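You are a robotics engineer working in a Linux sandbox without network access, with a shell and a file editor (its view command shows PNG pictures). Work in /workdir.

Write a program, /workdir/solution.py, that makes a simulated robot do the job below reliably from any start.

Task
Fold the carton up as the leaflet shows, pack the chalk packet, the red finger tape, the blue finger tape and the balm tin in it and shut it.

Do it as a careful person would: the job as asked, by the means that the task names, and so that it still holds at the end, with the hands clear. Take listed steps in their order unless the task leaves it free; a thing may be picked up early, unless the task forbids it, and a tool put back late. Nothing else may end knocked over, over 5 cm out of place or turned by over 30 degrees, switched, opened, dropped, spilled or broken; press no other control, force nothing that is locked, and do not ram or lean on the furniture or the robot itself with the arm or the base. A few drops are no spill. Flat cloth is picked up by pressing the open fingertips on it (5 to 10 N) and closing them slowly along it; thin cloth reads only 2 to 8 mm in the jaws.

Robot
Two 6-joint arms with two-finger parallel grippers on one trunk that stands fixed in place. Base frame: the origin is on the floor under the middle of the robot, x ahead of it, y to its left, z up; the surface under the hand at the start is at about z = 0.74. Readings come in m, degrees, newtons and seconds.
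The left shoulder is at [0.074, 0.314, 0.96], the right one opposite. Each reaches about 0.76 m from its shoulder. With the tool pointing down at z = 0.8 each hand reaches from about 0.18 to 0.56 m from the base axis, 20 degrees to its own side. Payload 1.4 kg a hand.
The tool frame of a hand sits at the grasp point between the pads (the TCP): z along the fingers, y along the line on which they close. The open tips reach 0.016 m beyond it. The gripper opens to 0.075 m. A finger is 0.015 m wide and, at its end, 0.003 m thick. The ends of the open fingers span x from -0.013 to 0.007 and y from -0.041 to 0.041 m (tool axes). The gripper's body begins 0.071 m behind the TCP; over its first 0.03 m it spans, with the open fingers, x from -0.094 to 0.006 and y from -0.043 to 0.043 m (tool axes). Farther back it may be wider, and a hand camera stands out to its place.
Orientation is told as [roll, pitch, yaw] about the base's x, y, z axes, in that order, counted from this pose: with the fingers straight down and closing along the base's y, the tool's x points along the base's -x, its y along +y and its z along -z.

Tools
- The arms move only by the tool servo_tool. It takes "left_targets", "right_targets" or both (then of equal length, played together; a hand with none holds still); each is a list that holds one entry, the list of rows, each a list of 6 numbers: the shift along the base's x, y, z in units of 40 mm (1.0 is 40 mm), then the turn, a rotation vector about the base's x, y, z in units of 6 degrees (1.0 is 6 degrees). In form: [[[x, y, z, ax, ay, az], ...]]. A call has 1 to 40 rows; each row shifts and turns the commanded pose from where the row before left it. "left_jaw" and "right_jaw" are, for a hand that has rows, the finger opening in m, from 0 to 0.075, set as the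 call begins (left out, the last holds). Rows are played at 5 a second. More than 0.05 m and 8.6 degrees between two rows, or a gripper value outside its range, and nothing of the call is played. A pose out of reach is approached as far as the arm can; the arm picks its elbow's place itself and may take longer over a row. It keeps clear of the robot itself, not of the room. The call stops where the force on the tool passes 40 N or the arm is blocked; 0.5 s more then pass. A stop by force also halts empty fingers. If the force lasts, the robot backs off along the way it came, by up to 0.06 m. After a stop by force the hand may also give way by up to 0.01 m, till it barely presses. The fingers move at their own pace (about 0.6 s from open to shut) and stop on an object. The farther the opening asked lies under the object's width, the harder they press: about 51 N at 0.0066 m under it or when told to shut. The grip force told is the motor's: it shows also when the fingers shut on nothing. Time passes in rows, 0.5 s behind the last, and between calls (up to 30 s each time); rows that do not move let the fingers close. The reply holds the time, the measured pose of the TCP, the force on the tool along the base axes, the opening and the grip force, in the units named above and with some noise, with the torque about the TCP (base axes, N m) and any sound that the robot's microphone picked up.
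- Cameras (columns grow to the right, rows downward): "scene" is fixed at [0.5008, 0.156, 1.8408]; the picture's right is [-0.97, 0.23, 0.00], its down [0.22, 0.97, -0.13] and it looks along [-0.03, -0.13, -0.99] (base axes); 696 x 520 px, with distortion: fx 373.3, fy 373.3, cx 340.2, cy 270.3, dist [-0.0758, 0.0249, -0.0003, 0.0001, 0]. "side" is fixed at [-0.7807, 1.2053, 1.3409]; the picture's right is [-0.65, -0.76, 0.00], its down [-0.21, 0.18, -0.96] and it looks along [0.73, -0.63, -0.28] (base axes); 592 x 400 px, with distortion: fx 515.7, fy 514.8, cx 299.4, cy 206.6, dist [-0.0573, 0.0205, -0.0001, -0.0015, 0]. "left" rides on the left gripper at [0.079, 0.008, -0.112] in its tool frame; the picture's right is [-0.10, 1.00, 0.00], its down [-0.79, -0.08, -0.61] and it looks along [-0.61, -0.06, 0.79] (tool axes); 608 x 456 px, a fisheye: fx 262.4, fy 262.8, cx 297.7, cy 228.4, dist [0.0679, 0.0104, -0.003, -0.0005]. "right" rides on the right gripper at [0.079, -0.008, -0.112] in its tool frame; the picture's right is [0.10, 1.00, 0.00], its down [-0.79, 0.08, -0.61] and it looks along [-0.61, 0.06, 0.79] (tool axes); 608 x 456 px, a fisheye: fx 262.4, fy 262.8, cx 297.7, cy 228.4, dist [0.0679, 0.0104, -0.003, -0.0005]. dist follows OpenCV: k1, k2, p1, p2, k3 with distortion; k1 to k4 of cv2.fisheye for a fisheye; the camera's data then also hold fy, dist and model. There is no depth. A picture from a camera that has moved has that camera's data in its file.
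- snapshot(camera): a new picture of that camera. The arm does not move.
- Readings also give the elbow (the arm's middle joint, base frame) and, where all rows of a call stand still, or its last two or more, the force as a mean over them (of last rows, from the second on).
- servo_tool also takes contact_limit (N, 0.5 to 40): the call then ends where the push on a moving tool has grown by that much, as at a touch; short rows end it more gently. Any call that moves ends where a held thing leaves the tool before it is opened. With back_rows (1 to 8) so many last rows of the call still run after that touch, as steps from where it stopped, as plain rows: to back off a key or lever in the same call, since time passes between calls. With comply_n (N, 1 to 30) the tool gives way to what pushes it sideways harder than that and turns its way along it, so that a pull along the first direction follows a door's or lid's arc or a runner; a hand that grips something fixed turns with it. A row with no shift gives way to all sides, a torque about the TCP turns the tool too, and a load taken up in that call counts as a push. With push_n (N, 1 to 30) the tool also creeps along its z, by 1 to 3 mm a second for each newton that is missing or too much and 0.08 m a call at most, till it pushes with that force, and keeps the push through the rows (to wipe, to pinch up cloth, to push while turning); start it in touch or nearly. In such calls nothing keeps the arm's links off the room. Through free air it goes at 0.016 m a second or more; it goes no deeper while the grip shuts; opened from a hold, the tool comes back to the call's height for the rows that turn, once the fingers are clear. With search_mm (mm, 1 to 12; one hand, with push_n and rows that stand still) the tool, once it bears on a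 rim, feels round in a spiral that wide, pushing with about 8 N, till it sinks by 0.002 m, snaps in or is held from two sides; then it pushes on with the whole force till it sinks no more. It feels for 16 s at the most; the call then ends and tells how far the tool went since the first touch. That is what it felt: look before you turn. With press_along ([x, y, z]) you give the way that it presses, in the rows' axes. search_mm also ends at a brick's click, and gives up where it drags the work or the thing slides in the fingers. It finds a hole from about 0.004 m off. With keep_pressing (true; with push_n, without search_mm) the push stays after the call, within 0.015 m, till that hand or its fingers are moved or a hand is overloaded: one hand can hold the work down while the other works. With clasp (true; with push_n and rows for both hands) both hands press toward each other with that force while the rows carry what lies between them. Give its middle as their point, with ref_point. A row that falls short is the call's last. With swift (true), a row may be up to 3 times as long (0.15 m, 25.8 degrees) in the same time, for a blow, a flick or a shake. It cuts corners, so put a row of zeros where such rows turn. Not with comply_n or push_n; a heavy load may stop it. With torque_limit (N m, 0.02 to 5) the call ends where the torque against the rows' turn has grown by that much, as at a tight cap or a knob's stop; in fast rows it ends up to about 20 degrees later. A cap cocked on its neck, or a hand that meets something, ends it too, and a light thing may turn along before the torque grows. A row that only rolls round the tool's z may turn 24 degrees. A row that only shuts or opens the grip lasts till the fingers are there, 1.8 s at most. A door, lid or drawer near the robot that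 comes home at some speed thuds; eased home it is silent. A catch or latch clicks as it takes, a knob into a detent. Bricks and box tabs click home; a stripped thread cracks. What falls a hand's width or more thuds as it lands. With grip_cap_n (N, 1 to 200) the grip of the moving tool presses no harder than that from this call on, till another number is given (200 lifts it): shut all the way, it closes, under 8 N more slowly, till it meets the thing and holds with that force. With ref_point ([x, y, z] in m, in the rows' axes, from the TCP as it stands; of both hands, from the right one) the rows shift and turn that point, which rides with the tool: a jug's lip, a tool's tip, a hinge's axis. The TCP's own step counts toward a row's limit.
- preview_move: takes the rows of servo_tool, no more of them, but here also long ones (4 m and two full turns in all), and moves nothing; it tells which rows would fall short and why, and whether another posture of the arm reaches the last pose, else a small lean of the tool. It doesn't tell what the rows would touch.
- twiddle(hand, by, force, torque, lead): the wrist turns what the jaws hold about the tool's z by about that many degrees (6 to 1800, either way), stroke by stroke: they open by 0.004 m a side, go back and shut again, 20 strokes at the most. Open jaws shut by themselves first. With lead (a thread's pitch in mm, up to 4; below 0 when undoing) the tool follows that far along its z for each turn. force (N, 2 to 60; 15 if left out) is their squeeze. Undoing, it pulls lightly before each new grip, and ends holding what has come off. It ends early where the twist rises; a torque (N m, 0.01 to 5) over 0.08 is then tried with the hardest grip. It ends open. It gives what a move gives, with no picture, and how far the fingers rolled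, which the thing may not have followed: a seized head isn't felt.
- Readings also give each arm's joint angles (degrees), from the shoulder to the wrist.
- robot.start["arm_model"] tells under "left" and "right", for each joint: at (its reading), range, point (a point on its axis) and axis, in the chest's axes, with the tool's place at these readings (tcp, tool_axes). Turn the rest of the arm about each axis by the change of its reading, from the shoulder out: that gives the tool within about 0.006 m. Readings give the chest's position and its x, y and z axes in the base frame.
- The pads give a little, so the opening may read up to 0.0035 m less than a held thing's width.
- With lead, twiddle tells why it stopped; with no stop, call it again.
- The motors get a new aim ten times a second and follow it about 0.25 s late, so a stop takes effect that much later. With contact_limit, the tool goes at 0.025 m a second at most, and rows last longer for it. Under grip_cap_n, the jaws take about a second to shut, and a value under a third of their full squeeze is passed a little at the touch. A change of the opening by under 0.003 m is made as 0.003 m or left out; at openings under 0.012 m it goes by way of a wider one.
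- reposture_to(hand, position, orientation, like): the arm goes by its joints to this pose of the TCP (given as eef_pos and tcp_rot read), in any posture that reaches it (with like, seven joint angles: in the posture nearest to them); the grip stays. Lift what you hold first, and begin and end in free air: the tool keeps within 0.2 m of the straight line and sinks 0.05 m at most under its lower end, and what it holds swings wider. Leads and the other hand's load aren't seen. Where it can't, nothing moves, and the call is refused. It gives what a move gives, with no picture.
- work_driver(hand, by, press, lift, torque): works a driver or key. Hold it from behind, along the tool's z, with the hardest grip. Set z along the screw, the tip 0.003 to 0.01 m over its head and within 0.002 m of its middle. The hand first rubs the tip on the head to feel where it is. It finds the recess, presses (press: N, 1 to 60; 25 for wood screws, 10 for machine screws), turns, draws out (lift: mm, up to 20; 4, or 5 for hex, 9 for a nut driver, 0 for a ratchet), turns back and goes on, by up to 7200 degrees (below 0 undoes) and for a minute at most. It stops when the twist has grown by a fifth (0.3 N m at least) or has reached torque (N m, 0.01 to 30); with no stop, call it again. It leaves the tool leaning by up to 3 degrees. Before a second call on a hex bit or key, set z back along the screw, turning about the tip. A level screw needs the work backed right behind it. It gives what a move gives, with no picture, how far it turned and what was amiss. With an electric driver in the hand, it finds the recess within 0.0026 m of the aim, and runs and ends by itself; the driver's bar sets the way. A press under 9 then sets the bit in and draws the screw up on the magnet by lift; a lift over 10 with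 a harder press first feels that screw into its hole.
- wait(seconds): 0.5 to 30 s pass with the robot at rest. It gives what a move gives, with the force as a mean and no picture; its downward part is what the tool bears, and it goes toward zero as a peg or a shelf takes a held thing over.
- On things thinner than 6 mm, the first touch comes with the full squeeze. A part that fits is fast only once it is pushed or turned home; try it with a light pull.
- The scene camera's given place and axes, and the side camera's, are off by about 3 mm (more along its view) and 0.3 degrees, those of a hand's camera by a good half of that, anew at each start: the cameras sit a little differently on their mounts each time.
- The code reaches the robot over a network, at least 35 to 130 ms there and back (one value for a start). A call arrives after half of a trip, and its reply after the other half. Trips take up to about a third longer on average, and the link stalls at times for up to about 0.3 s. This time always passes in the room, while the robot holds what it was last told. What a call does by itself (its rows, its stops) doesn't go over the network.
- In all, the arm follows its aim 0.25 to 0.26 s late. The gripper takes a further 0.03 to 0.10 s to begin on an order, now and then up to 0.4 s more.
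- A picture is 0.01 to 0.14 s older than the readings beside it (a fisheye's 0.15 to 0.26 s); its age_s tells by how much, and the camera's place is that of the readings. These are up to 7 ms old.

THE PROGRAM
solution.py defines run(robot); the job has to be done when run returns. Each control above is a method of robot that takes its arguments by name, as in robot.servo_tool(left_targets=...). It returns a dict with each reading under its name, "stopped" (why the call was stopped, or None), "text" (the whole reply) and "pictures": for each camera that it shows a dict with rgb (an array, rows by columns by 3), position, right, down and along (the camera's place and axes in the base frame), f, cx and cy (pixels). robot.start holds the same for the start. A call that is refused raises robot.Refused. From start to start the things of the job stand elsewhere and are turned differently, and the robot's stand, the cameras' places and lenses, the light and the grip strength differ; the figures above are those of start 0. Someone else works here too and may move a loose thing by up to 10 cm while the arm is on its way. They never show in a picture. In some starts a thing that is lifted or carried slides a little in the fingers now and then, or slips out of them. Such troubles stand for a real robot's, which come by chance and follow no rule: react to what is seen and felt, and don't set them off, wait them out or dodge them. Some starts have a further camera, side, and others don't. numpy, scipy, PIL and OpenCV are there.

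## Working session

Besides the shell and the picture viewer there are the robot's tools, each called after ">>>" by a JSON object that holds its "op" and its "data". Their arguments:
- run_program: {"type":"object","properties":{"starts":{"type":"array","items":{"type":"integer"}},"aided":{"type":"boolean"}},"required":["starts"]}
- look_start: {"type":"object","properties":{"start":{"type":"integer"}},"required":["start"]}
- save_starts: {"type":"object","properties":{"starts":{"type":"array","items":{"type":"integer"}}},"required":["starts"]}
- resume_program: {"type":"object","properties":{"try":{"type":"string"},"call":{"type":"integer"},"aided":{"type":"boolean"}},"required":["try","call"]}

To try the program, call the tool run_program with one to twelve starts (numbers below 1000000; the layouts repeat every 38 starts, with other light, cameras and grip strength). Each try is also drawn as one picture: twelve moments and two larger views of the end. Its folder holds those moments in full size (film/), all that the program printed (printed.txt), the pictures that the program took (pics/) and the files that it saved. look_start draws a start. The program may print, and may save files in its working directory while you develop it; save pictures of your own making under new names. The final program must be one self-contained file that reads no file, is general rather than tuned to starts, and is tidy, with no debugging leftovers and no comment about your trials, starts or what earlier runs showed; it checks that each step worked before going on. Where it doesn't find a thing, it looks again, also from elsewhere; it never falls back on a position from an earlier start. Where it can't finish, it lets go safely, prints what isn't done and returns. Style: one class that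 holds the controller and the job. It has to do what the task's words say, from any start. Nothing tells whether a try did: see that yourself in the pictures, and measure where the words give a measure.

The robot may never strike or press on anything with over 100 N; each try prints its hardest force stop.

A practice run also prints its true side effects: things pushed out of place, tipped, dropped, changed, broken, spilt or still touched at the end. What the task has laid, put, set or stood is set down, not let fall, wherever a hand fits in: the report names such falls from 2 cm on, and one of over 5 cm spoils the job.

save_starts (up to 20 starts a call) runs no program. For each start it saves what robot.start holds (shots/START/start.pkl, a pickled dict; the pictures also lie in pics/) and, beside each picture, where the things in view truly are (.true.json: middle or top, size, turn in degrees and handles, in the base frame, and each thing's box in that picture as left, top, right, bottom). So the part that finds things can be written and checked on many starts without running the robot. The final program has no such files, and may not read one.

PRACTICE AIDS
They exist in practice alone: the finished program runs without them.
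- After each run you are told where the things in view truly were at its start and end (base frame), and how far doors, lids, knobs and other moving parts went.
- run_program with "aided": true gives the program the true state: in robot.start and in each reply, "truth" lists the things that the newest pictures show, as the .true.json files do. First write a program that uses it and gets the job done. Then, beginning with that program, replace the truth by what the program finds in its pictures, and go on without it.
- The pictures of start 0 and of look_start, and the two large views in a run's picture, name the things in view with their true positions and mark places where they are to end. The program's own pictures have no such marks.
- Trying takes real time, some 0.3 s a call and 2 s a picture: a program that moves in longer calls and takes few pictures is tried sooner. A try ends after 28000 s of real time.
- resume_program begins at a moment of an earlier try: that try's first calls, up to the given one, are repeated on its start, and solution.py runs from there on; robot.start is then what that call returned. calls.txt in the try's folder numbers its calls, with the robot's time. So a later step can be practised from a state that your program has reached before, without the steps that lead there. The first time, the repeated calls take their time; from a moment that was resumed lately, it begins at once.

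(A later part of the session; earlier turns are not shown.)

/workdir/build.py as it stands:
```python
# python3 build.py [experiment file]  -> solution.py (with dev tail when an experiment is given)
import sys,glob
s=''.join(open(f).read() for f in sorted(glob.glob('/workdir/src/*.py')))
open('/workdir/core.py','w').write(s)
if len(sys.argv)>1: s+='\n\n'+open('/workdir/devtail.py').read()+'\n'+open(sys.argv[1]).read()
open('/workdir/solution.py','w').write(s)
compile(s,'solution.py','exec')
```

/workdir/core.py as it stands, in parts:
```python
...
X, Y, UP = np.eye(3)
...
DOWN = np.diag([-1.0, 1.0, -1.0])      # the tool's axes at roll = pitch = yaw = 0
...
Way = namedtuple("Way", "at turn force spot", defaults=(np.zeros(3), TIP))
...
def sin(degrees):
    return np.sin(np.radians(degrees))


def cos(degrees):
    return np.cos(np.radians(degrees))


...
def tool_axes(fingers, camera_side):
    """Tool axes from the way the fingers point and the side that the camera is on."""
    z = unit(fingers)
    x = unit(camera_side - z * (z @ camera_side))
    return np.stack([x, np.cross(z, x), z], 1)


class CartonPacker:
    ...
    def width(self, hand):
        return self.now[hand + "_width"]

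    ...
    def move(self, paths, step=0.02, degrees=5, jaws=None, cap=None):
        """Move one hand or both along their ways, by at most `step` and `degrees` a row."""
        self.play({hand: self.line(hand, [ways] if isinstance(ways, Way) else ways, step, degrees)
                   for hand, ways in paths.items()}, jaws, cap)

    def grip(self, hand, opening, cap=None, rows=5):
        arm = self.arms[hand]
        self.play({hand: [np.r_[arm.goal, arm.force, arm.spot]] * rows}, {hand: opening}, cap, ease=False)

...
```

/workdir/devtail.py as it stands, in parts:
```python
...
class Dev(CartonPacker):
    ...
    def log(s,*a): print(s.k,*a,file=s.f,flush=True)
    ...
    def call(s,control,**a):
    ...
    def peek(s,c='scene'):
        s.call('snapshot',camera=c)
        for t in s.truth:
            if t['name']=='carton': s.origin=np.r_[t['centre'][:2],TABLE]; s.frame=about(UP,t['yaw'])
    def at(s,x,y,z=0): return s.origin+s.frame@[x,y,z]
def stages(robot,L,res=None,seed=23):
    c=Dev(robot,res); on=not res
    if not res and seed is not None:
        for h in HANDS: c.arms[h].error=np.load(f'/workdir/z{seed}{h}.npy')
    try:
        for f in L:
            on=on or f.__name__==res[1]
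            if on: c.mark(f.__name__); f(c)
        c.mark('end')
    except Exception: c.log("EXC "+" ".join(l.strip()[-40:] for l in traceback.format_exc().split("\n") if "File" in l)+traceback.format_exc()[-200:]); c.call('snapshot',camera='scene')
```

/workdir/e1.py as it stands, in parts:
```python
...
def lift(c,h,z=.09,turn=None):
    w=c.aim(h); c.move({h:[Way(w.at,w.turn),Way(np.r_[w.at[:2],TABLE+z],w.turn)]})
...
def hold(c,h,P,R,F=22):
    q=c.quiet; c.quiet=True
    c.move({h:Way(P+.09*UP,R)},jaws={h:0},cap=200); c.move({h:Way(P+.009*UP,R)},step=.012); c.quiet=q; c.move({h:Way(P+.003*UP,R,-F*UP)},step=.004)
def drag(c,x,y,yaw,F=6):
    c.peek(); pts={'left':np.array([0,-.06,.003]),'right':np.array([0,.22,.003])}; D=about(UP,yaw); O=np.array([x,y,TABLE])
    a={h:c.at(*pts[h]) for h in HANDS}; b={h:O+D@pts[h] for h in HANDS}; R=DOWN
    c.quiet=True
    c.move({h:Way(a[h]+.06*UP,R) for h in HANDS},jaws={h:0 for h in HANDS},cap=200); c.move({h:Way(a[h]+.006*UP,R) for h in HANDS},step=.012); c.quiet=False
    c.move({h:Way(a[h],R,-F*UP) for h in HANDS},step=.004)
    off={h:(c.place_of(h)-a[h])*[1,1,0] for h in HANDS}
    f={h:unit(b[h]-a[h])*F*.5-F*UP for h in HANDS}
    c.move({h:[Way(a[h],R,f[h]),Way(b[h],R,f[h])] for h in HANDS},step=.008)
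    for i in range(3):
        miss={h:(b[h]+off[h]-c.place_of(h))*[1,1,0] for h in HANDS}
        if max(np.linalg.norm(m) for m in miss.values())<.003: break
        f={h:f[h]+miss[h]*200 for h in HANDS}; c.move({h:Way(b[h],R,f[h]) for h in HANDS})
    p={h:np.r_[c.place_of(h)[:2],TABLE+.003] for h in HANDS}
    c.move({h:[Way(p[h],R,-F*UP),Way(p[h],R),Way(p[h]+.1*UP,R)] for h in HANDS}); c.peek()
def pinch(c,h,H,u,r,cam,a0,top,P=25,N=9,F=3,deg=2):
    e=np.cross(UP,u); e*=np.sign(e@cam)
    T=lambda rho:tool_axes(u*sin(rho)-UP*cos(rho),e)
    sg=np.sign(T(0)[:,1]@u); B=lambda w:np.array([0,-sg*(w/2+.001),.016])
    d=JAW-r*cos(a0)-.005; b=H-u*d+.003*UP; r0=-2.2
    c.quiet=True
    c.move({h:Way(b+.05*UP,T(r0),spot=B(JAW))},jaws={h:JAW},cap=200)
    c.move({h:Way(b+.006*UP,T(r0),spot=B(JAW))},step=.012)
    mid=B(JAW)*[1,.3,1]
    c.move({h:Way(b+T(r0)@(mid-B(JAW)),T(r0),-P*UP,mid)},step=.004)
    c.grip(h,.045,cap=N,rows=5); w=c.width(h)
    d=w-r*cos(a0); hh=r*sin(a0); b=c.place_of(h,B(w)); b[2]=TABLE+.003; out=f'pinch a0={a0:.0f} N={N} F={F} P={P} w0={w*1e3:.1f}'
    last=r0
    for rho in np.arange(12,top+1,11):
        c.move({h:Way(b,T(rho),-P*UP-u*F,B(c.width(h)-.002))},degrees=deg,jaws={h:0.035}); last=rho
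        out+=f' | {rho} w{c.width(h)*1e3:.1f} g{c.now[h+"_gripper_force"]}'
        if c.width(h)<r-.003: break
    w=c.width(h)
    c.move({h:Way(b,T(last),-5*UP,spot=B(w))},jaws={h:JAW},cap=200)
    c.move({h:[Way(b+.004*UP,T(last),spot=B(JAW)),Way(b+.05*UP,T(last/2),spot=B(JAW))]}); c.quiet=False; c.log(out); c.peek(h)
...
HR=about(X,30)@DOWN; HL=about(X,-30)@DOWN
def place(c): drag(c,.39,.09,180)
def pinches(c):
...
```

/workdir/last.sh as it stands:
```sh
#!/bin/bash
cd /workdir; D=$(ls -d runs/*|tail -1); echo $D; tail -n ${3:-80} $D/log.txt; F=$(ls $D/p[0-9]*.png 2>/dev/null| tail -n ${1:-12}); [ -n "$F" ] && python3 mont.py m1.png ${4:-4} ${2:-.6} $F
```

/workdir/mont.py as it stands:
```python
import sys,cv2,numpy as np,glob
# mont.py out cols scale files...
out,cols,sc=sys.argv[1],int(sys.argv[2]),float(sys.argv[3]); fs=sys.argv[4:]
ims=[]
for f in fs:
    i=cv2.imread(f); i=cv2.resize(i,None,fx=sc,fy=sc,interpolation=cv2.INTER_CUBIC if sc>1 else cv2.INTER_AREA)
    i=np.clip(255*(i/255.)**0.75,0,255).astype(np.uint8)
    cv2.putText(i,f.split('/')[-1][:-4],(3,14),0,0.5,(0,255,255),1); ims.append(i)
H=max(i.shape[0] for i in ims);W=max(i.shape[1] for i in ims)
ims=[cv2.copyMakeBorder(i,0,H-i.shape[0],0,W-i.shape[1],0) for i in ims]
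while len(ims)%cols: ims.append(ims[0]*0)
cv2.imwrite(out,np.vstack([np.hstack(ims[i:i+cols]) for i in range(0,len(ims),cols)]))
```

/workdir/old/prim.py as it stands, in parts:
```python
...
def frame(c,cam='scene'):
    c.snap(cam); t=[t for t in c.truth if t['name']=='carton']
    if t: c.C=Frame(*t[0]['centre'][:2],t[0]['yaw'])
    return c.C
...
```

>>> {"op": "run_program", "data": {"starts": [23], "aided": true}}

```text
start 23: the program ran to its end; ended at 57 s after 48 calls; force stops 0; side effects: none; picture: runs/026_start23/film.png
truly, at the start (base frame, m): carton middle [0.348, 0.058, 0.741], turned -174.0 degrees; chalk packet middle [0.317, 0.348, 0.752], turned -179.0 degrees; carton inside top [0.348, 0.057, 0.743], turned -174.0 degrees; finger tape middle [0.357, 0.425, 0.75], turned -7.0 degrees; finger tape middle [0.62, -0.343, 0.75], turned 4.0 degrees; balm tin middle [0.534, -0.228, 0.75], turned 34.0 degrees; carton inner wall middle [0.332, 0.219, 0.741], turned to -0.0 degrees (shut 90.0, open 0.0); carton wall top middle [0.335, 0.192, 0.741], turned to -0.0 degrees (shut 90.0, open 0.0); carton front wall middle [0.338, 0.164, 0.741], turned to -0.0 degrees (shut 90.0, open 0.0); carton left front ear middle [0.458, 0.177, 0.741], turned to -0.0 degrees (shut 90.0, open 0.0); carton right back ear middle [0.238, -0.059, 0.741], turned to 0.0 degrees (shut 90.0, open 0.0); carton right front ear middle [0.217, 0.153, 0.741], turned to -0.0 degrees (shut 90.0, open 0.0); carton right lid wing middle [0.259, -0.162, 0.741], turned to 0.0 degrees (shut 90.0, open 0.0); carton back wall middle [0.359, -0.047, 0.741], turned to -0.0 degrees (shut 90.0, open 0.0); carton right side middle [0.228, 0.046, 0.741], turned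 to 0.0 degrees (shut 90.0, open 0.0); carton lid middle [0.369, -0.148, 0.741], turned to 0.0 degrees (shut 90.0, open 0.0)
truly, at the end (base frame, m): carton middle [0.385, 0.085, 0.742], turned -178.0 degrees; chalk packet middle [0.317, 0.348, 0.752], turned -179.0 degrees; carton inside top [0.385, 0.083, 0.743], turned -178.0 degrees; finger tape middle [0.357, 0.425, 0.75], turned -7.0 degrees; finger tape middle [0.62, -0.343, 0.75], turned 4.0 degrees; balm tin middle [0.534, -0.228, 0.75], turned 34.0 degrees; carton right side middle [0.264, 0.082, 0.742], turned to 0.0 degrees (shut 90.0, open 0.0); carton right front ear middle [0.261, 0.189, 0.742], turned to 0.0 degrees (shut 90.0, open 0.0); carton right back ear middle [0.267, -0.024, 0.742], turned to 0.0 degrees (shut 90.0, open 0.0); carton front wall middle [0.382, 0.191, 0.742], turned to 0.0 degrees (shut 90.0, open 0.0); carton wall top middle [0.381, 0.219, 0.742], turned to -0.0 degrees (shut 90.0, open 0.0); carton lid flap middle [0.393, -0.219, 0.742], turned to 0.0 degrees (shut 90.0, open 0.0); carton back wall middle [0.388, -0.021, 0.742], turned to 0.0 degrees (shut 90.0, open 0.0); carton inner wall middle [0.381, 0.246, 0.742], turned to -0.0 degrees (shut 90.0, open 0.0); carton right lid wing middle [0.28, -0.128, 0.742], turned to 0.0 degrees (shut 90.0, open 0.0); carton lid middle [0.391, -0.122, 0.741], turned to -0.0 degrees (shut 90.0, open 0.0)
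truly, parts that move: carton inner wall turns from 90 (shut) to 0 (open) degrees: -0 at the start, -0 to -0 on the way, -0 at the end; carton wall top turns from 90 (shut) to 0 (open) degrees: -0 at the start, -0 to -0 on the way, -0 at the end; carton front wall turns from 90 (shut) to 0 (open) degrees: -0 at the start, -0 to -0 on the way, 0 at the end; carton left front ear turns from 90 (shut) to 0 (open) degrees: -0 at the start, -0 to -0 on the way, 0 at the end; carton right back ear turns from 90 (shut) to 0 (open) degrees: 0 at the start, 0 to 0 on the way, 0 at the end; carton right front ear turns from 90 (shut) to 0 (open) degrees: -0 at the start, -0 to -0 on the way, 0 at the end; carton right lid wing turns from 90 (shut) to 0 (open) degrees: 0 at the start, 0 to 0 on the way, 0 at the end; carton back wall turns from 90 (shut) to 0 (open) degrees: -0 at the start, -0 to -0 on the way, 0 at the end
```

```bash
cd /workdir; ./last.sh 12 .6 80 4
```

```text
runs/026_start23
0 #### stage place
1     scene  ([0.348, 0.058, 0.741], -174.0, 0)
7 l [336. 121. 741.] err [-5.9  2.8 -2.5] dr [0. 1. 0.] F [ 0.  0. -5.] w 0.0 g 39.4
7 r [ 367. -165.  742.] err [-3.7 -4.  -1.1] dr [-1.  0. -0.] F [-0.  0. -5.] w 0.0 g 37.6
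9 l [390. 153. 742.] err [-0.2  3.  -1.4] dr [ 1.  1. -0.] F [ 3.  1. -6.] w 0.0 g 39.6
9 r [ 394. -130.  742.] err [ 3.7  0.  -0.7] dr [-0. -1.  0.] F [ 1.  3. -6.] w 0.0 g 37.1
11 l [392. 153. 742.] err [ 1.9  2.9 -1.1] dr [ 1.  0. -0.] F [ 1.  1. -7.] w 0.0 g 39.6
11 r [ 395. -129.  743.] err [ 5.5  1.1 -0.1] dr [-0. -1.  0.] F [-0.  2. -6.] w 0.0 g 37.0
13 l [393. 153. 742.] err [ 2.6  2.7 -1.1] dr [ 1.  0. -0.] F [-0.  1. -7.] w 0.0 g 39.0
13 r [ 396. -129.  743.] err [6.  1.4 0.5] dr [-0. -1.  0.] F [-2.  1. -6.] w 0.0 g 37.3
15 l [393. 152. 742.] err [ 2.7  2.4 -0.5] dr [ 0.  0. -0.] F [-2.  1. -7.] w 0.0 g 38.9
15 r [ 397. -128.  744.] err [7.2 2.1 0.8] dr [-0. -1. -0.] F [-4. -0. -7.] w 0.0 g 37.6
17 l [393. 153. 843.] err [ 0.1  0.3 -0.3] dr [-0. -0. -0.] F [-0. -0.  0.] w 0.0 g 39.2
17 r [ 399. -129.  842.] err [ 1.6 -1.3 -1.2] dr [-1.  0. -0.] F [0. 0. 0.] w 0.0 g 37.4
18     scene  ([0.384, 0.085, 0.742], -178.0, 0)
18 #### stage pinches
20 r [ 326. -252.  881.] err [-4.1 -2.1  0.5] dr [-1.  1. -0.] F [0. 0. 0.] w 0.0 g 37.2
22 l [388. 155. 796.] err [-4.2  2.4 -3.8] dr [ 0.  1. -0.] F [ 0. -0.  2.] w 0.0 g 39.7
39 pinch a0=0 N=9 F=3 P=25 w0=72.3 | 12 w69.8 g5.6 | 23 w67.5 g6.1 | 34 w63.7 g7.1
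40     left ls=21 ([0.385, 0.085, 0.742], -178.0, 0)
42 l [498. 106. 797.] err [-1.4 -0.  -3.5] dr [-0.  0. -0.] F [-0.  0.  1.] w 74.6 g 0.1
47 !! SHORT left hand would fall short: row 10, 11 (row 10: the arm would meet the robot's body; short by 0.005 m and 1.0 degrees; no clear posture reaches the last pose from here; it does with the tool turned by [0.0, 15.0, 0.0] degrees about the base axes)
47 EXC File "solution.py", line 307, in stages File "solution.py", line 377, in pinches File "solution.py", line 343, in pinch File "solution.py", line 216, in move File "solution.py", line 290, in play File "solution.py", line 253, in play290, in play
    super().play(plans,*a,**k)
    ~~~~~~~~~~~~^^^^^^^^^^^^^^
  File "solution.py", line 253, in play
    raise Fault("a move would fall short")
<run_path>.Fault: a move would fall short

48     scene  ([0.385, 0.085, 0.742], -178.0, 0)
```

```bash
cd /workdir
python3 - <<'EOF'
s=open('/workdir/x_prim.py').read()
s=s.replace("def drag(c,x,y,yaw,F=6)","def drag(c,x,y,yaw,F=12)").replace("*F*.5-F*UP","*F*.45-F*UP").replace("for i in range(3):\n        miss","for i in range(1):\n        miss").replace("drag(c,.39,.09,180)","drag(c,.405,.085,180)")
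open('/workdir/x_prim.py','w').write(s)
s=open('/workdir/devtail.py').read()
import re
a=s.index('c.log("EXC'); b=s.index("; c.call('snapshot'",a)
s=s[:a]+"c.log('EXC',[(f.name,f.lineno) for f in traceback.extract_tb(x.__traceback__)],repr(x))"+s[b:]
s=s.replace("except Exception:","except Exception as x:")
open('/workdir/devtail.py','w').write(s)
EOF
cat x_prim.py > e1.py; echo "def run(robot): stages(robot,[place,pinches,arcs])" >> e1.py; python3 build.py e1.py
```

```text
(no output)
```

>>> {"op": "run_program", "data": {"starts": [23], "aided": true}}

```text
start 23: the program ran to its end; ended at 154 s after 107 calls; force stops 0; side effects: kit box is still touched; picture: runs/027_start23/film.png
truly, at the start (base frame, m): carton middle [0.348, 0.058, 0.741], turned -174.0 degrees; chalk packet middle [0.317, 0.348, 0.752], turned -179.0 degrees; carton inside top [0.348, 0.057, 0.743], turned -174.0 degrees; finger tape middle [0.357, 0.425, 0.75], turned -7.0 degrees; finger tape middle [0.62, -0.343, 0.75], turned 4.0 degrees; balm tin middle [0.534, -0.228, 0.75], turned 34.0 degrees; carton inner wall middle [0.332, 0.219, 0.741], turned to -0.0 degrees (shut 90.0, open 0.0); carton wall top middle [0.335, 0.192, 0.741], turned to -0.0 degrees (shut 90.0, open 0.0); carton front wall middle [0.338, 0.164, 0.741], turned to -0.0 degrees (shut 90.0, open 0.0); carton left front ear middle [0.458, 0.177, 0.741], turned to -0.0 degrees (shut 90.0, open 0.0); carton right back ear middle [0.238, -0.059, 0.741], turned to 0.0 degrees (shut 90.0, open 0.0); carton right front ear middle [0.217, 0.153, 0.741], turned to -0.0 degrees (shut 90.0, open 0.0); carton right lid wing middle [0.259, -0.162, 0.741], turned to 0.0 degrees (shut 90.0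, open 0.0); carton back wall middle [0.359, -0.047, 0.741], turned to -0.0 degrees (shut 90.0, open 0.0); carton right side middle [0.228, 0.046, 0.741], turned to 0.0 degrees (shut 90.0, open 0.0); carton lid middle [0.369, -0.148, 0.741], turned to 0.0 degrees (shut 90.0, open 0.0)
truly, at the end (base frame, m): carton middle [0.39, 0.081, 0.741], turned -176.0 degrees; chalk packet middle [0.317, 0.348, 0.752], turned -179.0 degrees; carton inside top [0.39, 0.08, 0.743], turned -176.0 degrees; finger tape middle [0.357, 0.425, 0.75], turned -7.0 degrees; finger tape middle [0.62, -0.343, 0.75], turned 4.0 degrees; balm tin middle [0.534, -0.228, 0.75], turned 34.0 degrees; carton back wall middle [0.397, -0.025, 0.742], turned to 0.0 degrees (shut 90.0, open 0.0); carton right side middle [0.287, 0.075, 0.765], turned to 74.1 degrees (shut 90.0, open 0.0); carton right back ear middle [0.294, -0.031, 0.765], turned to -0.7 degrees (shut 90.0, open 0.0); carton left back ear middle [0.501, -0.017, 0.765], turned to -1.3 degrees (shut 90.0, open 0.0); carton right front ear middle [0.28, 0.182, 0.765], turned to -0.7 degrees (shut 90.0, open 0.0); carton left side middle [0.493, 0.088, 0.765], turned to 74.2 degrees (shut 90.0, open 0.0); carton lid middle [0.403, -0.125, 0.742], turned to -0.0 degrees (shut 90.0, open 0.0); carton front wall middle [0.384, 0.188, 0.742], turned to 0.0 degrees (shut 90.0, open 0.0); carton wall top middle [0.382, 0.215, 0.742], turned to -0.0 degrees (shut 90.0, open 0.0); carton right lid wing middle [0.293, -0.136, 0.742], turned to 0.1 degrees (shut 90.0, open 0.0)
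truly, parts that move: carton inner wall turns from 90 (shut) to 0 (open) degrees: -0 at the start, -0 to -0 on the way, -0 at the end; carton wall top turns from 90 (shut) to 0 (open) degrees: -0 at the start, -0 to -0 on the way, -0 at the end; carton front wall turns from 90 (shut) to 0 (open) degrees: -0 at the start, -0 to 0.1 on the way, 0 at the end; carton left front ear turns from 90 (shut) to 0 (open) degrees: -0 at the start, -3.1 to -0 on the way, -1.3 at the end; carton right back ear turns from 90 (shut) to 0 (open) degrees: 0 at the start, -9.3 to 0 on the way, -0.7 at the end; carton right front ear turns from 90 (shut) to 0 (open) degrees: -0 at the start, -9.3 to -0 on the way, -0.7 at the end; carton right lid wing turns from 90 (shut) to 0 (open) degrees: 0 at the start, 0 to 0.1 on the way, 0.1 at the end; carton back wall turns from 90 (shut) to 0 (open) degrees: -0 at the start, -0 to 0.1 on the way, 0 at the end
```

```bash
cd /workdir; ./last.sh 12 .6 80 4
```

```text
runs/027_start23
0 #### stage place
1     scene  ([0.348, 0.058, 0.741], -174.0, 0)
7 l [338. 120. 741.] err [-4.1  1.9 -2.2] dr [0. 1. 0.] F [  0.   0. -11.] w 0.0 g 39.4
7 r [ 367. -165.  743.] err [-3.6 -3.8 -0.5] dr [-1.  0. -0.] F [ -0.   0. -11.] w 0.0 g 37.1
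9 l [397. 150. 742.] err [-7.9  5.2 -1.3] dr [ 1.  2. -0.] F [  6.   2. -12.] w 0.0 g 39.1
9 r [ 407. -138.  743.] err [ 1.8 -2.5 -0.2] dr [-1. -0. -0.] F [  4.   4. -12.] w 0.0 g 37.6
11 l [399. 151. 742.] err [-6.3  6.3 -1.2] dr [ 1.  2. -0.] F [  6.   1. -13.] w 0.0 g 39.3
11 r [ 409. -137.  743.] err [ 3.9 -1.5 -0.1] dr [-1. -0. -0.] F [  3.   3. -12.] w 0.0 g 37.5
13 l [399. 151. 842.] err [ 0.4  0.1 -1.1] dr [ 0.  0. -0.] F [-0.  0.  0.] w 0.0 g 39.0
13 r [ 411. -139.  842.] err [ 2.  -2.7 -0.9] dr [-1. -0.  0.] F [-0.  1.  0.] w 0.0 g 37.1
14     scene  ([0.395, 0.081, 0.742], -177.0, 0)
14 #### stage pinches
16 r [ 325. -252.  880.] err [-4.7 -1.9  0.1] dr [-1.  1. -0.] F [0. 0. 0.] w 0.0 g 36.8
18 l [395. 153. 797.] err [-3.5  1.6 -3.3] dr [ 0.  0. -0.] F [0. 0. 2.] w 0.0 g 39.6
35 pinch a0=0 N=9 F=3 P=25 w0=73.0 | 12 w71.4 g9.7 | 23 w68.8 g9.4 | 34 w64.6 g7.7
36     left ls=22 ([0.395, 0.081, 0.742], -177.0, 0)
38 l [504. 106. 796.] err [-4.   1.6 -4.3] dr [-0.  1. -0.] F [-1.  0.  2.] w 74.6 g 0.1
55 pinch a0=0 N=9 F=3 P=25 w0=57.9 | 12 w57.0 g8.4 | 23 w55.7 g8.1 | 34 w54.1 g5.9
56     left rs=17 ([0.392, 0.081, 0.742], -177.0, 0)
58 l [266. 103. 796.] err [-3.8  4.4 -4.1] dr [ 1.  0. -0.] F [ 0. -0.  3.] w 74.9 g 0.1
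75 pinch a0=17 N=9 F=3 P=25 w0=67.2 | 12 w57.3 g7.1 | 23 w51.2 g8.7 | 34 w47.4 g6.3
76     left rs=25 ([0.391, 0.081, 0.742], -177.0, 0)
76 #### stage arcs
78 l [273. 102. 839.] err [ 1.4  0.9 -0.9] dr [ 0. -0.  0.] F [-0. -0.  0.] w 74.9 g 0.0
80 l [387. 183. 850.] err [ 0.8  1.7 -0.3] dr [-0. -0.  0.] F [ 0. -0.  1.] w 74.9 g 0.0
86 r [390.  17. 745.] err [-4.2  0.5  2.1] dr [0. 0. 0.] F [ -0.  -1. -22.] w 0.0 g 36.4
87     left rs=25 ls=22 ([0.391, 0.081, 0.741], -177.0, 0)
93 l [464. 109. 768.] err [ 9.3 -0.2  3. ] dr [-1. -2.  0.] F [-4.  0. -4.] w 74.9 g 0.4
94     left ls=136 lbe=-3 lfe=-3 rs=25 ([0.39, 0.081, 0.741], -176.0, 0)
96 l [499. 112. 820.] err [ 0.7  0.2 -0.5] dr [-0. -0.  0.] F [-0.  0.  0.] w 74.9 g 0.0
97     left ls=74 lbe=-1 lfe=-1 rs=25 ([0.39, 0.081, 0.741], -176.0, 0)
103 l [327.  99. 768.] err [ 3.9 -2.3  2.9] dr [-1. -1.  0.] F [ 3.  0. -6.] w 74.9 g 0.1
104     left rs=139 rbe=-9 rfe=-9 lbe=-1 ls=74 ([0.39, 0.081, 0.741], -176.0, 0)
106 l [282.  97. 822.] err [ 1.5 -1.4  2.1] dr [-0. -1.  0.] F [-0. -0. -1.] w 74.9 g 0.0
107     left rs=74 rbe=-1 lbe=-1 rfe=-1 ls=74 ([0.39, 0.081, 0.741], -176.0, 0)
107 #### stage end
```

```bash
cd /workdir
cat >> x_prim.py <<'EOF'
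def ear(c,h,sx,sy,sigma,a0=0,end=172):
    ex,ey=c.frame[:,0],c.frame[:,1]
    ds=sx*ex*cos(sigma)+UP*sin(sigma); n=-sx*ex*sin(sigma)+UP*cos(sigma); o=sy*ey
    H=c.at(sx*.0965,sy*.078,.0015)+ds*.030; r=.038
    R=tool_axes(-UP*cos(20)-o*sin(20),o)
    e=lambda a:o*cos(a)+n*sin(a); t=lambda a:-o*sin(a)+n*cos(a)
    P=lambda a,g=.007:H+e(a)*r-t(a)*g
    c.quiet=True
    c.move({h:Way(P(a0,.018)+.05*UP,R)},jaws={h:0},cap=200); c.move({h:Way(P(a0,.018),R)},step=.012); c.quiet=False
    c.move({h:[Way(P(a),R,t(a)*1.6*min(1,(a-a0)/15)) for a in np.linspace(a0,end,15)]+[Way(P(end),R,t(end)*3.5)]},step=.012); c.peek(h)
    c.move({h:[Way(P(end-10),R),Way(P(end-40)+.012*UP,R),Way(P(end-50)+.05*UP,R)]},step=.012); c.peek(h)
def back_ears(c):
    lift(c,'right',.09); c.move({'right':Way(c.at(0,.16,.09),tool_axes(-UP,-Y))})
    hold(c,'left',c.at(0,-.05),HL,15); c.peek('right')
    ear(c,'right',1,1,c.ang['right side']); ear(c,'right',-1,1,c.ang['left side'])
def front_ears(c):
    lift(c,'left',.09); c.move({'left':Way(c.at(0,-.16,.09),tool_axes(-UP,Y))})
    hold(c,'right',c.at(0,.04),HR,20); c.peek('left')
    ear(c,'left',1,-1,c.ang['right side']); ear(c,'left',-1,-1,c.ang['left side'])
def front_pinch(c):
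    c.move({'left':Way(c.at(0,-.15,.08),DOWN)}); c.peek('left')
    pinch(c,'left',c.at(0,-.134),-c.frame[:,1],.050,-X,0,34)
EOF
cat x_prim.py > e1.py; echo "def end(c): pass
def run(robot): stages(robot,[end,back_ears,front_ears,front_pinch],res=(27,'end'))" >> e1.py; python3 build.py e1.py
```

```text
(no output)
```

>>> {"op": "resume_program", "data": {"try": "runs/027_start23", "call": 107, "aided": true}}

```text
start 23: the program ran to its end; ended at 267 s after 79 calls; force stops 0; side effects: kit box is still touched; kit box left back ear is still touched; picture: runs/028_start23/film.png
truly, at the start (base frame, m): carton middle [0.348, 0.058, 0.741], turned -174.0 degrees; chalk packet middle [0.317, 0.348, 0.752], turned -179.0 degrees; carton inside top [0.348, 0.057, 0.743], turned -174.0 degrees; finger tape middle [0.357, 0.425, 0.75], turned -7.0 degrees; finger tape middle [0.62, -0.343, 0.75], turned 4.0 degrees; balm tin middle [0.534, -0.228, 0.75], turned 34.0 degrees; carton inner wall middle [0.332, 0.219, 0.741], turned to -0.0 degrees (shut 90.0, open 0.0); carton wall top middle [0.335, 0.192, 0.741], turned to -0.0 degrees (shut 90.0, open 0.0); carton front wall middle [0.338, 0.164, 0.741], turned to -0.0 degrees (shut 90.0, open 0.0); carton left front ear middle [0.458, 0.177, 0.741], turned to -0.0 degrees (shut 90.0, open 0.0); carton right back ear middle [0.238, -0.059, 0.741], turned to 0.0 degrees (shut 90.0, open 0.0); carton right front ear middle [0.217, 0.153, 0.741], turned to -0.0 degrees (shut 90.0, open 0.0); carton right lid wing middle [0.259, -0.162, 0.741], turned to 0.0 degrees (shut 90.0, open 0.0); carton back wall middle [0.359, -0.047, 0.741], turned to -0.0 degrees (shut 90.0, open 0.0);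 carton right side middle [0.228, 0.046, 0.741], turned to 0.0 degrees (shut 90.0, open 0.0); carton lid middle [0.369, -0.148, 0.741], turned to 0.0 degrees (shut 90.0, open 0.0)
truly, at the end (base frame, m): carton middle [0.391, 0.082, 0.741], turned -176.0 degrees; chalk packet middle [0.317, 0.348, 0.752], turned -179.0 degrees; carton inside top [0.391, 0.08, 0.743], turned -176.0 degrees; finger tape middle [0.357, 0.425, 0.75], turned -7.0 degrees; finger tape middle [0.62, -0.343, 0.75], turned 4.0 degrees; balm tin middle [0.534, -0.228, 0.75], turned 34.0 degrees; carton back wall middle [0.398, -0.024, 0.741], turned to 0.0 degrees (shut 90.0, open 0.0); carton inner wall middle [0.38, 0.243, 0.742], turned to -0.3 degrees (shut 90.0, open 0.0); carton wall top middle [0.382, 0.216, 0.742], turned to 0.4 degrees (shut 90.0, open 0.0); carton front wall middle [0.384, 0.188, 0.741], turned to -0.0 degrees (shut 90.0, open 0.0); carton left back ear middle [0.48, 0.01, 0.776], turned to 91.5 degrees (shut 90.0, open 0.0); carton right side middle [0.282, 0.075, 0.762], turned to 58.0 degrees (shut 90.0, open 0.0); carton right back ear middle [0.291, -0.031, 0.764], turned to 5.8 degrees (shut 90.0, open 0.0); carton right front ear middle [0.301, 0.154, 0.778], turned to 89.9 degrees (shut 90.0, open 0.0); carton left front ear middle [0.468, 0.164, 0.777], turned to 91.9 degrees (shut 90.0, open 0.0); carton left side middle [0.499, 0.089, 0.763], turned to 62.5 degrees (shut 90.0, open 0.0)
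truly, parts that move: carton inner wall turns from 90 (shut) to 0 (open) degrees: -0 at the start, -0.3 to -0 on the way, -0.3 at the end; carton wall top turns from 90 (shut) to 0 (open) degrees: -0 at the start, -0 to 0.4 on the way, 0.4 at the end; carton front wall turns from 90 (shut) to 0 (open) degrees: -0 at the start, -0 to 0.2 on the way, -0 at the end; carton left front ear turns from 90 (shut) to 0 (open) degrees: -0 at the start, -3.1 to 172 on the way, 91.9 at the end; carton right back ear turns from 90 (shut) to 0 (open) degrees: 0 at the start, -9.3 to 5.8 on the way, 5.8 at the end; carton right front ear turns from 90 (shut) to 0 (open) degrees: -0 at the start, -9.3 to 169.2 on the way, 89.9 at the end; carton right lid wing turns from 90 (shut) to 0 (open) degrees: 0 at the start, 0 to 0.1 on the way, 0.1 at the end; carton back wall turns from 90 (shut) to 0 (open) degrees: -0 at the start, -0 to 0.1 on the way, 0 at the end
```

```bash
cd /workdir; ./last.sh 12 .6 80 4
```

```text
runs/028_start23
107 #### stage end
107 #### stage back_ears
109 r [392.  17. 831.] err [-2.6  1.4  1.1] dr [1. 1. 0.] F [ 0.  0. -1.] w 0.0 g 37.4
111 r [399. -80. 826.] err [-2.5 -1.4 -3.9] dr [-0.  0. -0.] F [0. 0. 1.] w 0.0 g 37.6
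117 l [382. 132. 741.] err [-4.7  0.8 -2. ] dr [0. 1. 0.] F [ -0.   0. -15.] w 0.0 g 36.8
118     right rfe=-1 rs=74 lfe=-1 ls=74 rbe=-1 ([0.39, 0.082, 0.741], -176.0, 0)
124 r [276.  26. 772.] err [-23.9  -8.3  -2.2] dr [-2.  3.  1.] F [-1.  0.  0.] w 0.0 g 36.9
125     right rbe=6 rs=76 rfe=-1 lfe=-1 ls=74 ([0.39, 0.082, 0.741], -176.0, 0)
127 r [320.  16. 831.] err [-4.3  2.3  0.5] dr [1. 1. 0.] F [ 1. -0. -1.] w 0.0 g 37.4
128     right rbe=6 rfe=-1 rs=74 lfe=-1 ls=74 ([0.39, 0.082, 0.741], -176.0, 0)
134 r [502.  51. 778.] err [16.6  3.9  4.4] dr [ 1. -4. -0.] F [ 1.  0. -0.] w 0.0 g 36.7
135     right lbe=172 ls=57 rfe=-1 rs=74 lfe=-1 ([0.39, 0.082, 0.741], -176.0, 0)
137 r [463.  20. 826.] err [-0.7 -3.8 -4. ] dr [-1. -0. -0.] F [-0.  0.  1.] w 0.0 g 37.4
138     right lbe=90 rfe=-1 rs=74 ls=58 lfe=-1 ([0.39, 0.082, 0.741], -176.0, 0)
138 #### stage front_ears
140 l [388. 130. 831.] err [ 1.2 -0.4  1.2] dr [-1.  0.  1.] F [-0. -1. -3.] w 0.0 g 36.7
142 l [376. 243. 828.] err [-2.9  1.  -2. ] dr [-0.  0.  0.] F [-0. -0.  2.] w 0.0 g 37.4
148 r [386.  42. 747.] err [-7.1 -0.1  3.6] dr [-0.  0.  1.] F [  0.  -1. -20.] w 0.0 g 37.4
149     left lbe=92 rs=74 rbe=6 ls=62 rfe=-1 lfe=-1 ([0.39, 0.082, 0.741], -176.0, 0)
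155 l [277. 122. 769.] err [-17.7   5.5  -5. ] dr [ 1.  3. -0.] F [-2.  0.  2.] w 0.0 g 37.6
156     left rfe=169 rs=46 lbe=92 rbe=6 ls=62 ([0.391, 0.082, 0.741], -176.0, 0)
158 l [315. 141. 830.] err [-0.5  0.1  0.2] dr [-0. -0.  0.] F [-0.  0. -1.] w 0.0 g 36.6
159     left rfe=90 lbe=92 rs=58 rbe=6 ls=62 ([0.391, 0.082, 0.741], -176.0, 0)
165 l [495. 132. 775.] err [7.4 2.1 1.6] dr [ 0. -1.  0.] F [ 3. -1. -2.] w 0.0 g 37.7
166     left lfe=172 ls=62 lbe=92 rs=58 rbe=6 rfe=90 ([0.391, 0.082, 0.741], -176.0, 0)
168 l [465. 153. 832.] err [ 0.4  1.6 -2.8] dr [ 0.  0. -0.] F [ 0. -0.  1.] w 0.0 g 36.7
169     left lfe=92 lbe=92 rs=58 rbe=6 ls=62 rfe=90 ([0.391, 0.082, 0.741], -176.0, 0)
169 #### stage front_pinch
171 l [374. 233. 818.] err [-6.7  1.5 -2.1] dr [ 0.  1. -0.] F [ 0. -0.  1.] w 0.0 g 37.5
172     left lbe=92 rs=58 rbe=6 rfe=90 ls=62 lfe=92 ([0.391, 0.082, 0.741], -176.0, 0)
185 pinch a0=0 N=9 F=3 P=25 w0=73.0 | 12 w36.2 g0.0
186     left lbe=92 rs=58 rbe=6 rfe=90 lfe=92 ls=62 ([0.391, 0.082, 0.741], -176.0, 0)
186 #### stage end
```

View /workdir/m1.png

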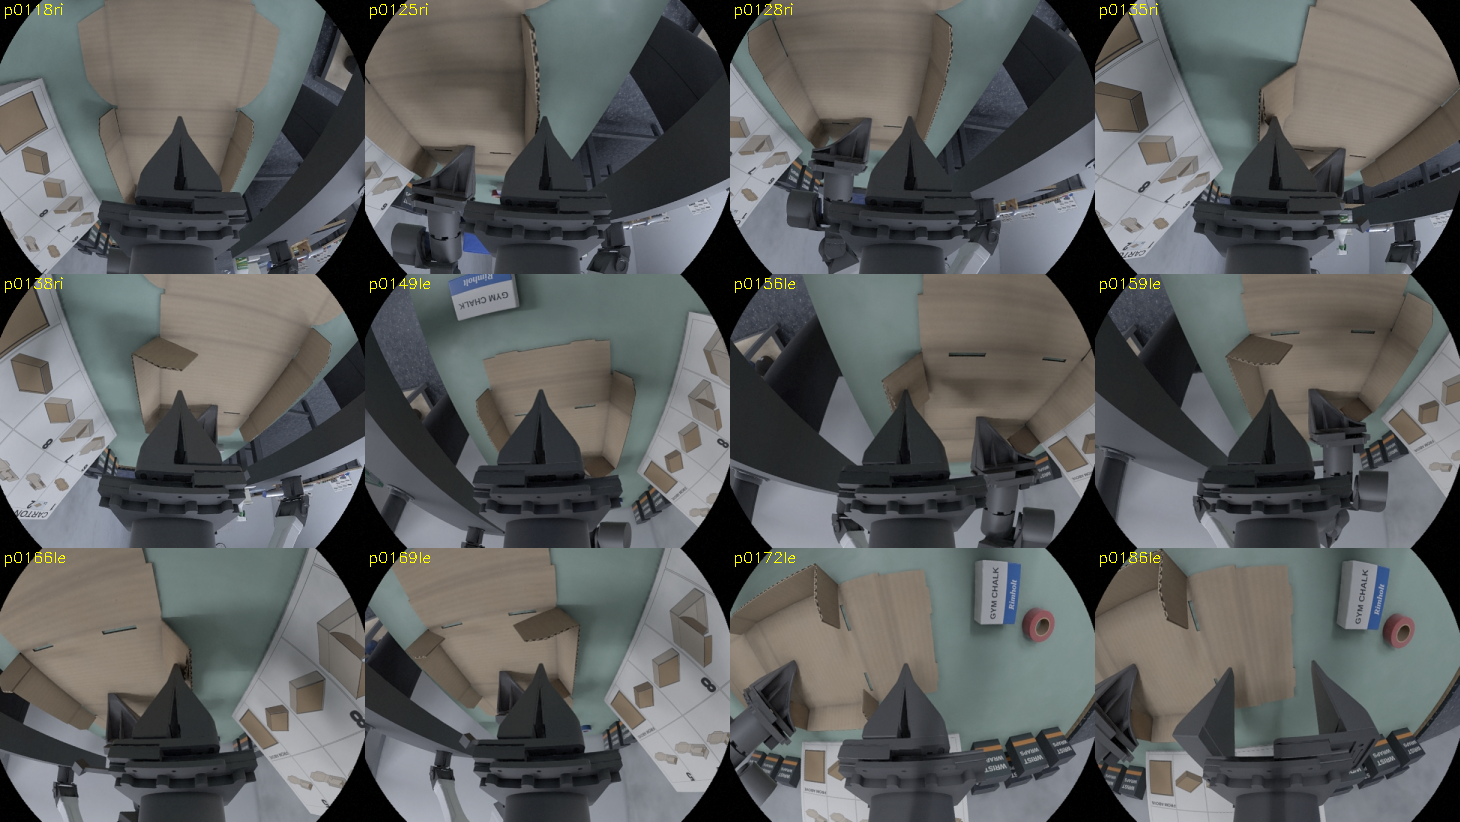

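```bash
cd /workdir
python3 - <<'EOF'
s=open('/workdir/x_prim.py').read()
a=s.index('def ear('); b=s.index('def back_ears')
s=s[:a]+'''def ear(c,h,sx,sy,sigma,a0=0,end=135,w=.06):
    ex,ey=c.frame[:,0],c.frame[:,1]
    ds=sx*ex*cos(sigma)+UP*sin(sigma); n=-sx*ex*sin(sigma)+UP*cos(sigma); o=sy*ey
    H=c.at(sx*.0965,sy*.078,.0015)+ds*.028; r=.040
    R=tool_axes(-UP*cos(20)-o*sin(20),o); T=np.array([0,np.sign(R[:,1]@n)*(w/2+.002),.016])
    e=lambda a:o*cos(a)+n*sin(a); t=lambda a:-o*sin(a)+n*cos(a)
    P=lambda a,g=.006:H+e(a)*r-t(a)*g
    c.quiet=True
    c.move({h:Way(P(a0,.016)+.05*UP,R,spot=T)},jaws={h:w},cap=200); c.move({h:Way(P(a0,.016),R,spot=T)},step=.012); c.quiet=False
    c.move({h:[Way(P(a),R,t(a)*np.interp(a,[a0,a0+10,70,120],[1,3,2.5,1.5]),T) for a in np.linspace(a0,end,13)]},step=.012); c.peek(h)
    M=H-o*.034+n*.003-sx*ex*.003
    c.move({h:Way(M,R)},step=.005,jaws={h:0},cap=12); c.grip(h,0,rows=8); c.peek(h)
    c.quiet=True
    c.grip(h,.04,cap=200,rows=3); c.move({h:Way(M+.05*UP+n*.01,R)},step=.012); c.peek(h); c.quiet=False
'''+s[b:]
s=s.replace("c.grip(h,.045,cap=N,rows=5); w=c.width(h)","c.grip(h,.066,cap=200,rows=3); w1=c.width(h); c.grip(h,.045,cap=N,rows=2); w=c.width(h)").replace("w0={w*1e3:.1f}","w0={w1*1e3:.1f},{w*1e3:.1f}")
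open('/workdir/x_prim.py','w').write(s)
EOF
cat x_prim.py > e1.py; echo "def end(c): pass
def run(robot): stages(robot,[end,back_ears,front_ears,front_pinch],res=(27,'end'))" >> e1.py; python3 build.py e1.py
```

```text
(no output)
```

>>> {"op": "resume_program", "data": {"try": "runs/027_start23", "call": 107, "aided": true}}

```text
start 23: the program ran to its end; ended at 189 s after 27 calls; force stops 0; side effects: kit box is still touched; picture: runs/029_start23/film.png
truly, at the start (base frame, m): carton middle [0.348, 0.058, 0.741], turned -174.0 degrees; chalk packet middle [0.317, 0.348, 0.752], turned -179.0 degrees; carton inside top [0.348, 0.057, 0.743], turned -174.0 degrees; finger tape middle [0.357, 0.425, 0.75], turned -7.0 degrees; finger tape middle [0.62, -0.343, 0.75], turned 4.0 degrees; balm tin middle [0.534, -0.228, 0.75], turned 34.0 degrees; carton inner wall middle [0.332, 0.219, 0.741], turned to -0.0 degrees (shut 90.0, open 0.0); carton wall top middle [0.335, 0.192, 0.741], turned to -0.0 degrees (shut 90.0, open 0.0); carton front wall middle [0.338, 0.164, 0.741], turned to -0.0 degrees (shut 90.0, open 0.0); carton left front ear middle [0.458, 0.177, 0.741], turned to -0.0 degrees (shut 90.0, open 0.0); carton right back ear middle [0.238, -0.059, 0.741], turned to 0.0 degrees (shut 90.0, open 0.0); carton right front ear middle [0.217, 0.153, 0.741], turned to -0.0 degrees (shut 90.0, open 0.0); carton right lid wing middle [0.259, -0.162, 0.741], turned to 0.0 degrees (shut 90.0, open 0.0); carton back wall middle [0.359, -0.047, 0.741], turned to -0.0 degrees (shut 90.0, open 0.0); carton right side middle [0.228, 0.046, 0.741], turned to 0.0 degrees (shut 90.0, open 0.0); carton lid middle [0.369, -0.148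, 0.741], turned to 0.0 degrees (shut 90.0, open 0.0)
truly, at the end (base frame, m): carton middle [0.391, 0.082, 0.741], turned -176.0 degrees; chalk packet middle [0.317, 0.348, 0.752], turned -179.0 degrees; carton inside top [0.391, 0.08, 0.743], turned -176.0 degrees; finger tape middle [0.357, 0.425, 0.75], turned -7.0 degrees; finger tape middle [0.62, -0.343, 0.75], turned 4.0 degrees; balm tin middle [0.534, -0.228, 0.75], turned 34.0 degrees; carton front wall middle [0.384, 0.188, 0.742], turned to 0.6 degrees (shut 90.0, open 0.0); carton wall top middle [0.382, 0.216, 0.742], turned to -0.0 degrees (shut 90.0, open 0.0); carton right side middle [0.288, 0.075, 0.765], turned to 74.1 degrees (shut 90.0, open 0.0); carton right back ear middle [0.297, -0.03, 0.766], turned to 5.9 degrees (shut 90.0, open 0.0); carton inner wall middle [0.38, 0.243, 0.742], turned to -0.0 degrees (shut 90.0, open 0.0); carton right front ear middle [0.28, 0.182, 0.765], turned to -0.7 degrees (shut 90.0, open 0.0); carton left front ear middle [0.487, 0.196, 0.765], turned to -1.3 degrees (shut 90.0, open 0.0); carton left side middle [0.494, 0.088, 0.765], turned to 74.2 degrees (shut 90.0, open 0.0); carton back wall middle [0.397, -0.024, 0.741], turned to 0.0 degrees (shut 90.0, open 0.0); carton right lid wing middle [0.294, -0.135, 0.742], turned to 0.1 degrees (shut 90.0, open 0.0)
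truly, parts that move: carton inner wall turns from 90 (shut) to 0 (open) degrees: -0 at the start, -0 to -0 on the way, -0 at the end; carton wall top turns from 90 (shut) to 0 (open) degrees: -0 at the start, -0 to -0 on the way, -0 at the end; carton front wall turns from 90 (shut) to 0 (open) degrees: -0 at the start, -0 to 0.6 on the way, 0.6 at the end; carton left front ear turns from 90 (shut) to 0 (open) degrees: -0 at the start, -1.3 to -0 on the way, -1.3 at the end; carton right back ear turns from 90 (shut) to 0 (open) degrees: 0 at the start, -0.7 to 18.3 on the way, 5.9 at the end; carton right front ear turns from 90 (shut) to 0 (open) degrees: -0 at the start, -0.7 to -0 on the way, -0.7 at the end; carton right lid wing turns from 90 (shut) to 0 (open) degrees: 0 at the start, 0 to 0.1 on the way, 0.1 at the end; carton back wall turns from 90 (shut) to 0 (open) degrees: -0 at the start, -0.9 to -0 on the way, 0 at the end
```

```bash
cd /workdir; ./last.sh 12 .6 80 4
```

```text
runs/029_start23
107 #### stage end
107 #### stage back_ears
109 r [393.  18. 831.] err [-1.6  1.8  1. ] dr [1. 1. 0.] F [ 0.  0. -1.] w 0.0 g 37.2
111 r [398. -80. 826.] err [-3.4 -1.2 -3.9] dr [-0.  0. -0.] F [ 0. -0.  1.] w 0.0 g 37.1
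117 l [383. 132. 741.] err [-3.5  1.2 -2. ] dr [-0.  1.  0.] F [ -1.   0. -16.] w 0.0 g 36.5
118     right rfe=-1 rs=74 lfe=-1 ls=74 rbe=-1 ([0.39, 0.082, 0.741], -176.0, 0)
124 r [301. -25. 771.] err [-19.6 -47.9  -6.2] dr [-10.   4.  -3.] F [ 1.  7. -6.] w 59.8 g 0.1
125     right rbe=18 fw=1 rfe=-1 rs=98 lfe=-1 ls=74 bw=-1 ([0.39, 0.082, 0.742], -176.0, 0)
127 r [283.  22. 765.] err [-12.3  -9.   -4.3] dr [-2.  2. -1.] F [ 1.  1. -0.] w 28.2 g 0.1
128 r [289.  28. 766.] err [-6.4 -3.5 -3. ] dr [-1.  1. -1.] F [1. 0. 0.] w 0.0 g 42.3
129     right fw=1 rs=90 rbe=6 rfe=-1 lfe=-1 ls=74 ([0.39, 0.082, 0.741], -176.0, 0)
133     right fw=1 rs=74 rbe=6 rfe=-1 lfe=-1 ls=74 ([0.391, 0.082, 0.741], -176.0, 0)
133 EXC [('stages', 307), ('back_ears', 400), ('ear', 391), ('move', 216), ('line', 209)] Fault('the right hand cannot reach [ 0.5   -0.023  0.815]')
134     scene fw=1 rs=74 rbe=6 rfe=-1 lfe=-1 ls=74 ([0.391, 0.082, 0.741], -176.0, 0)
```

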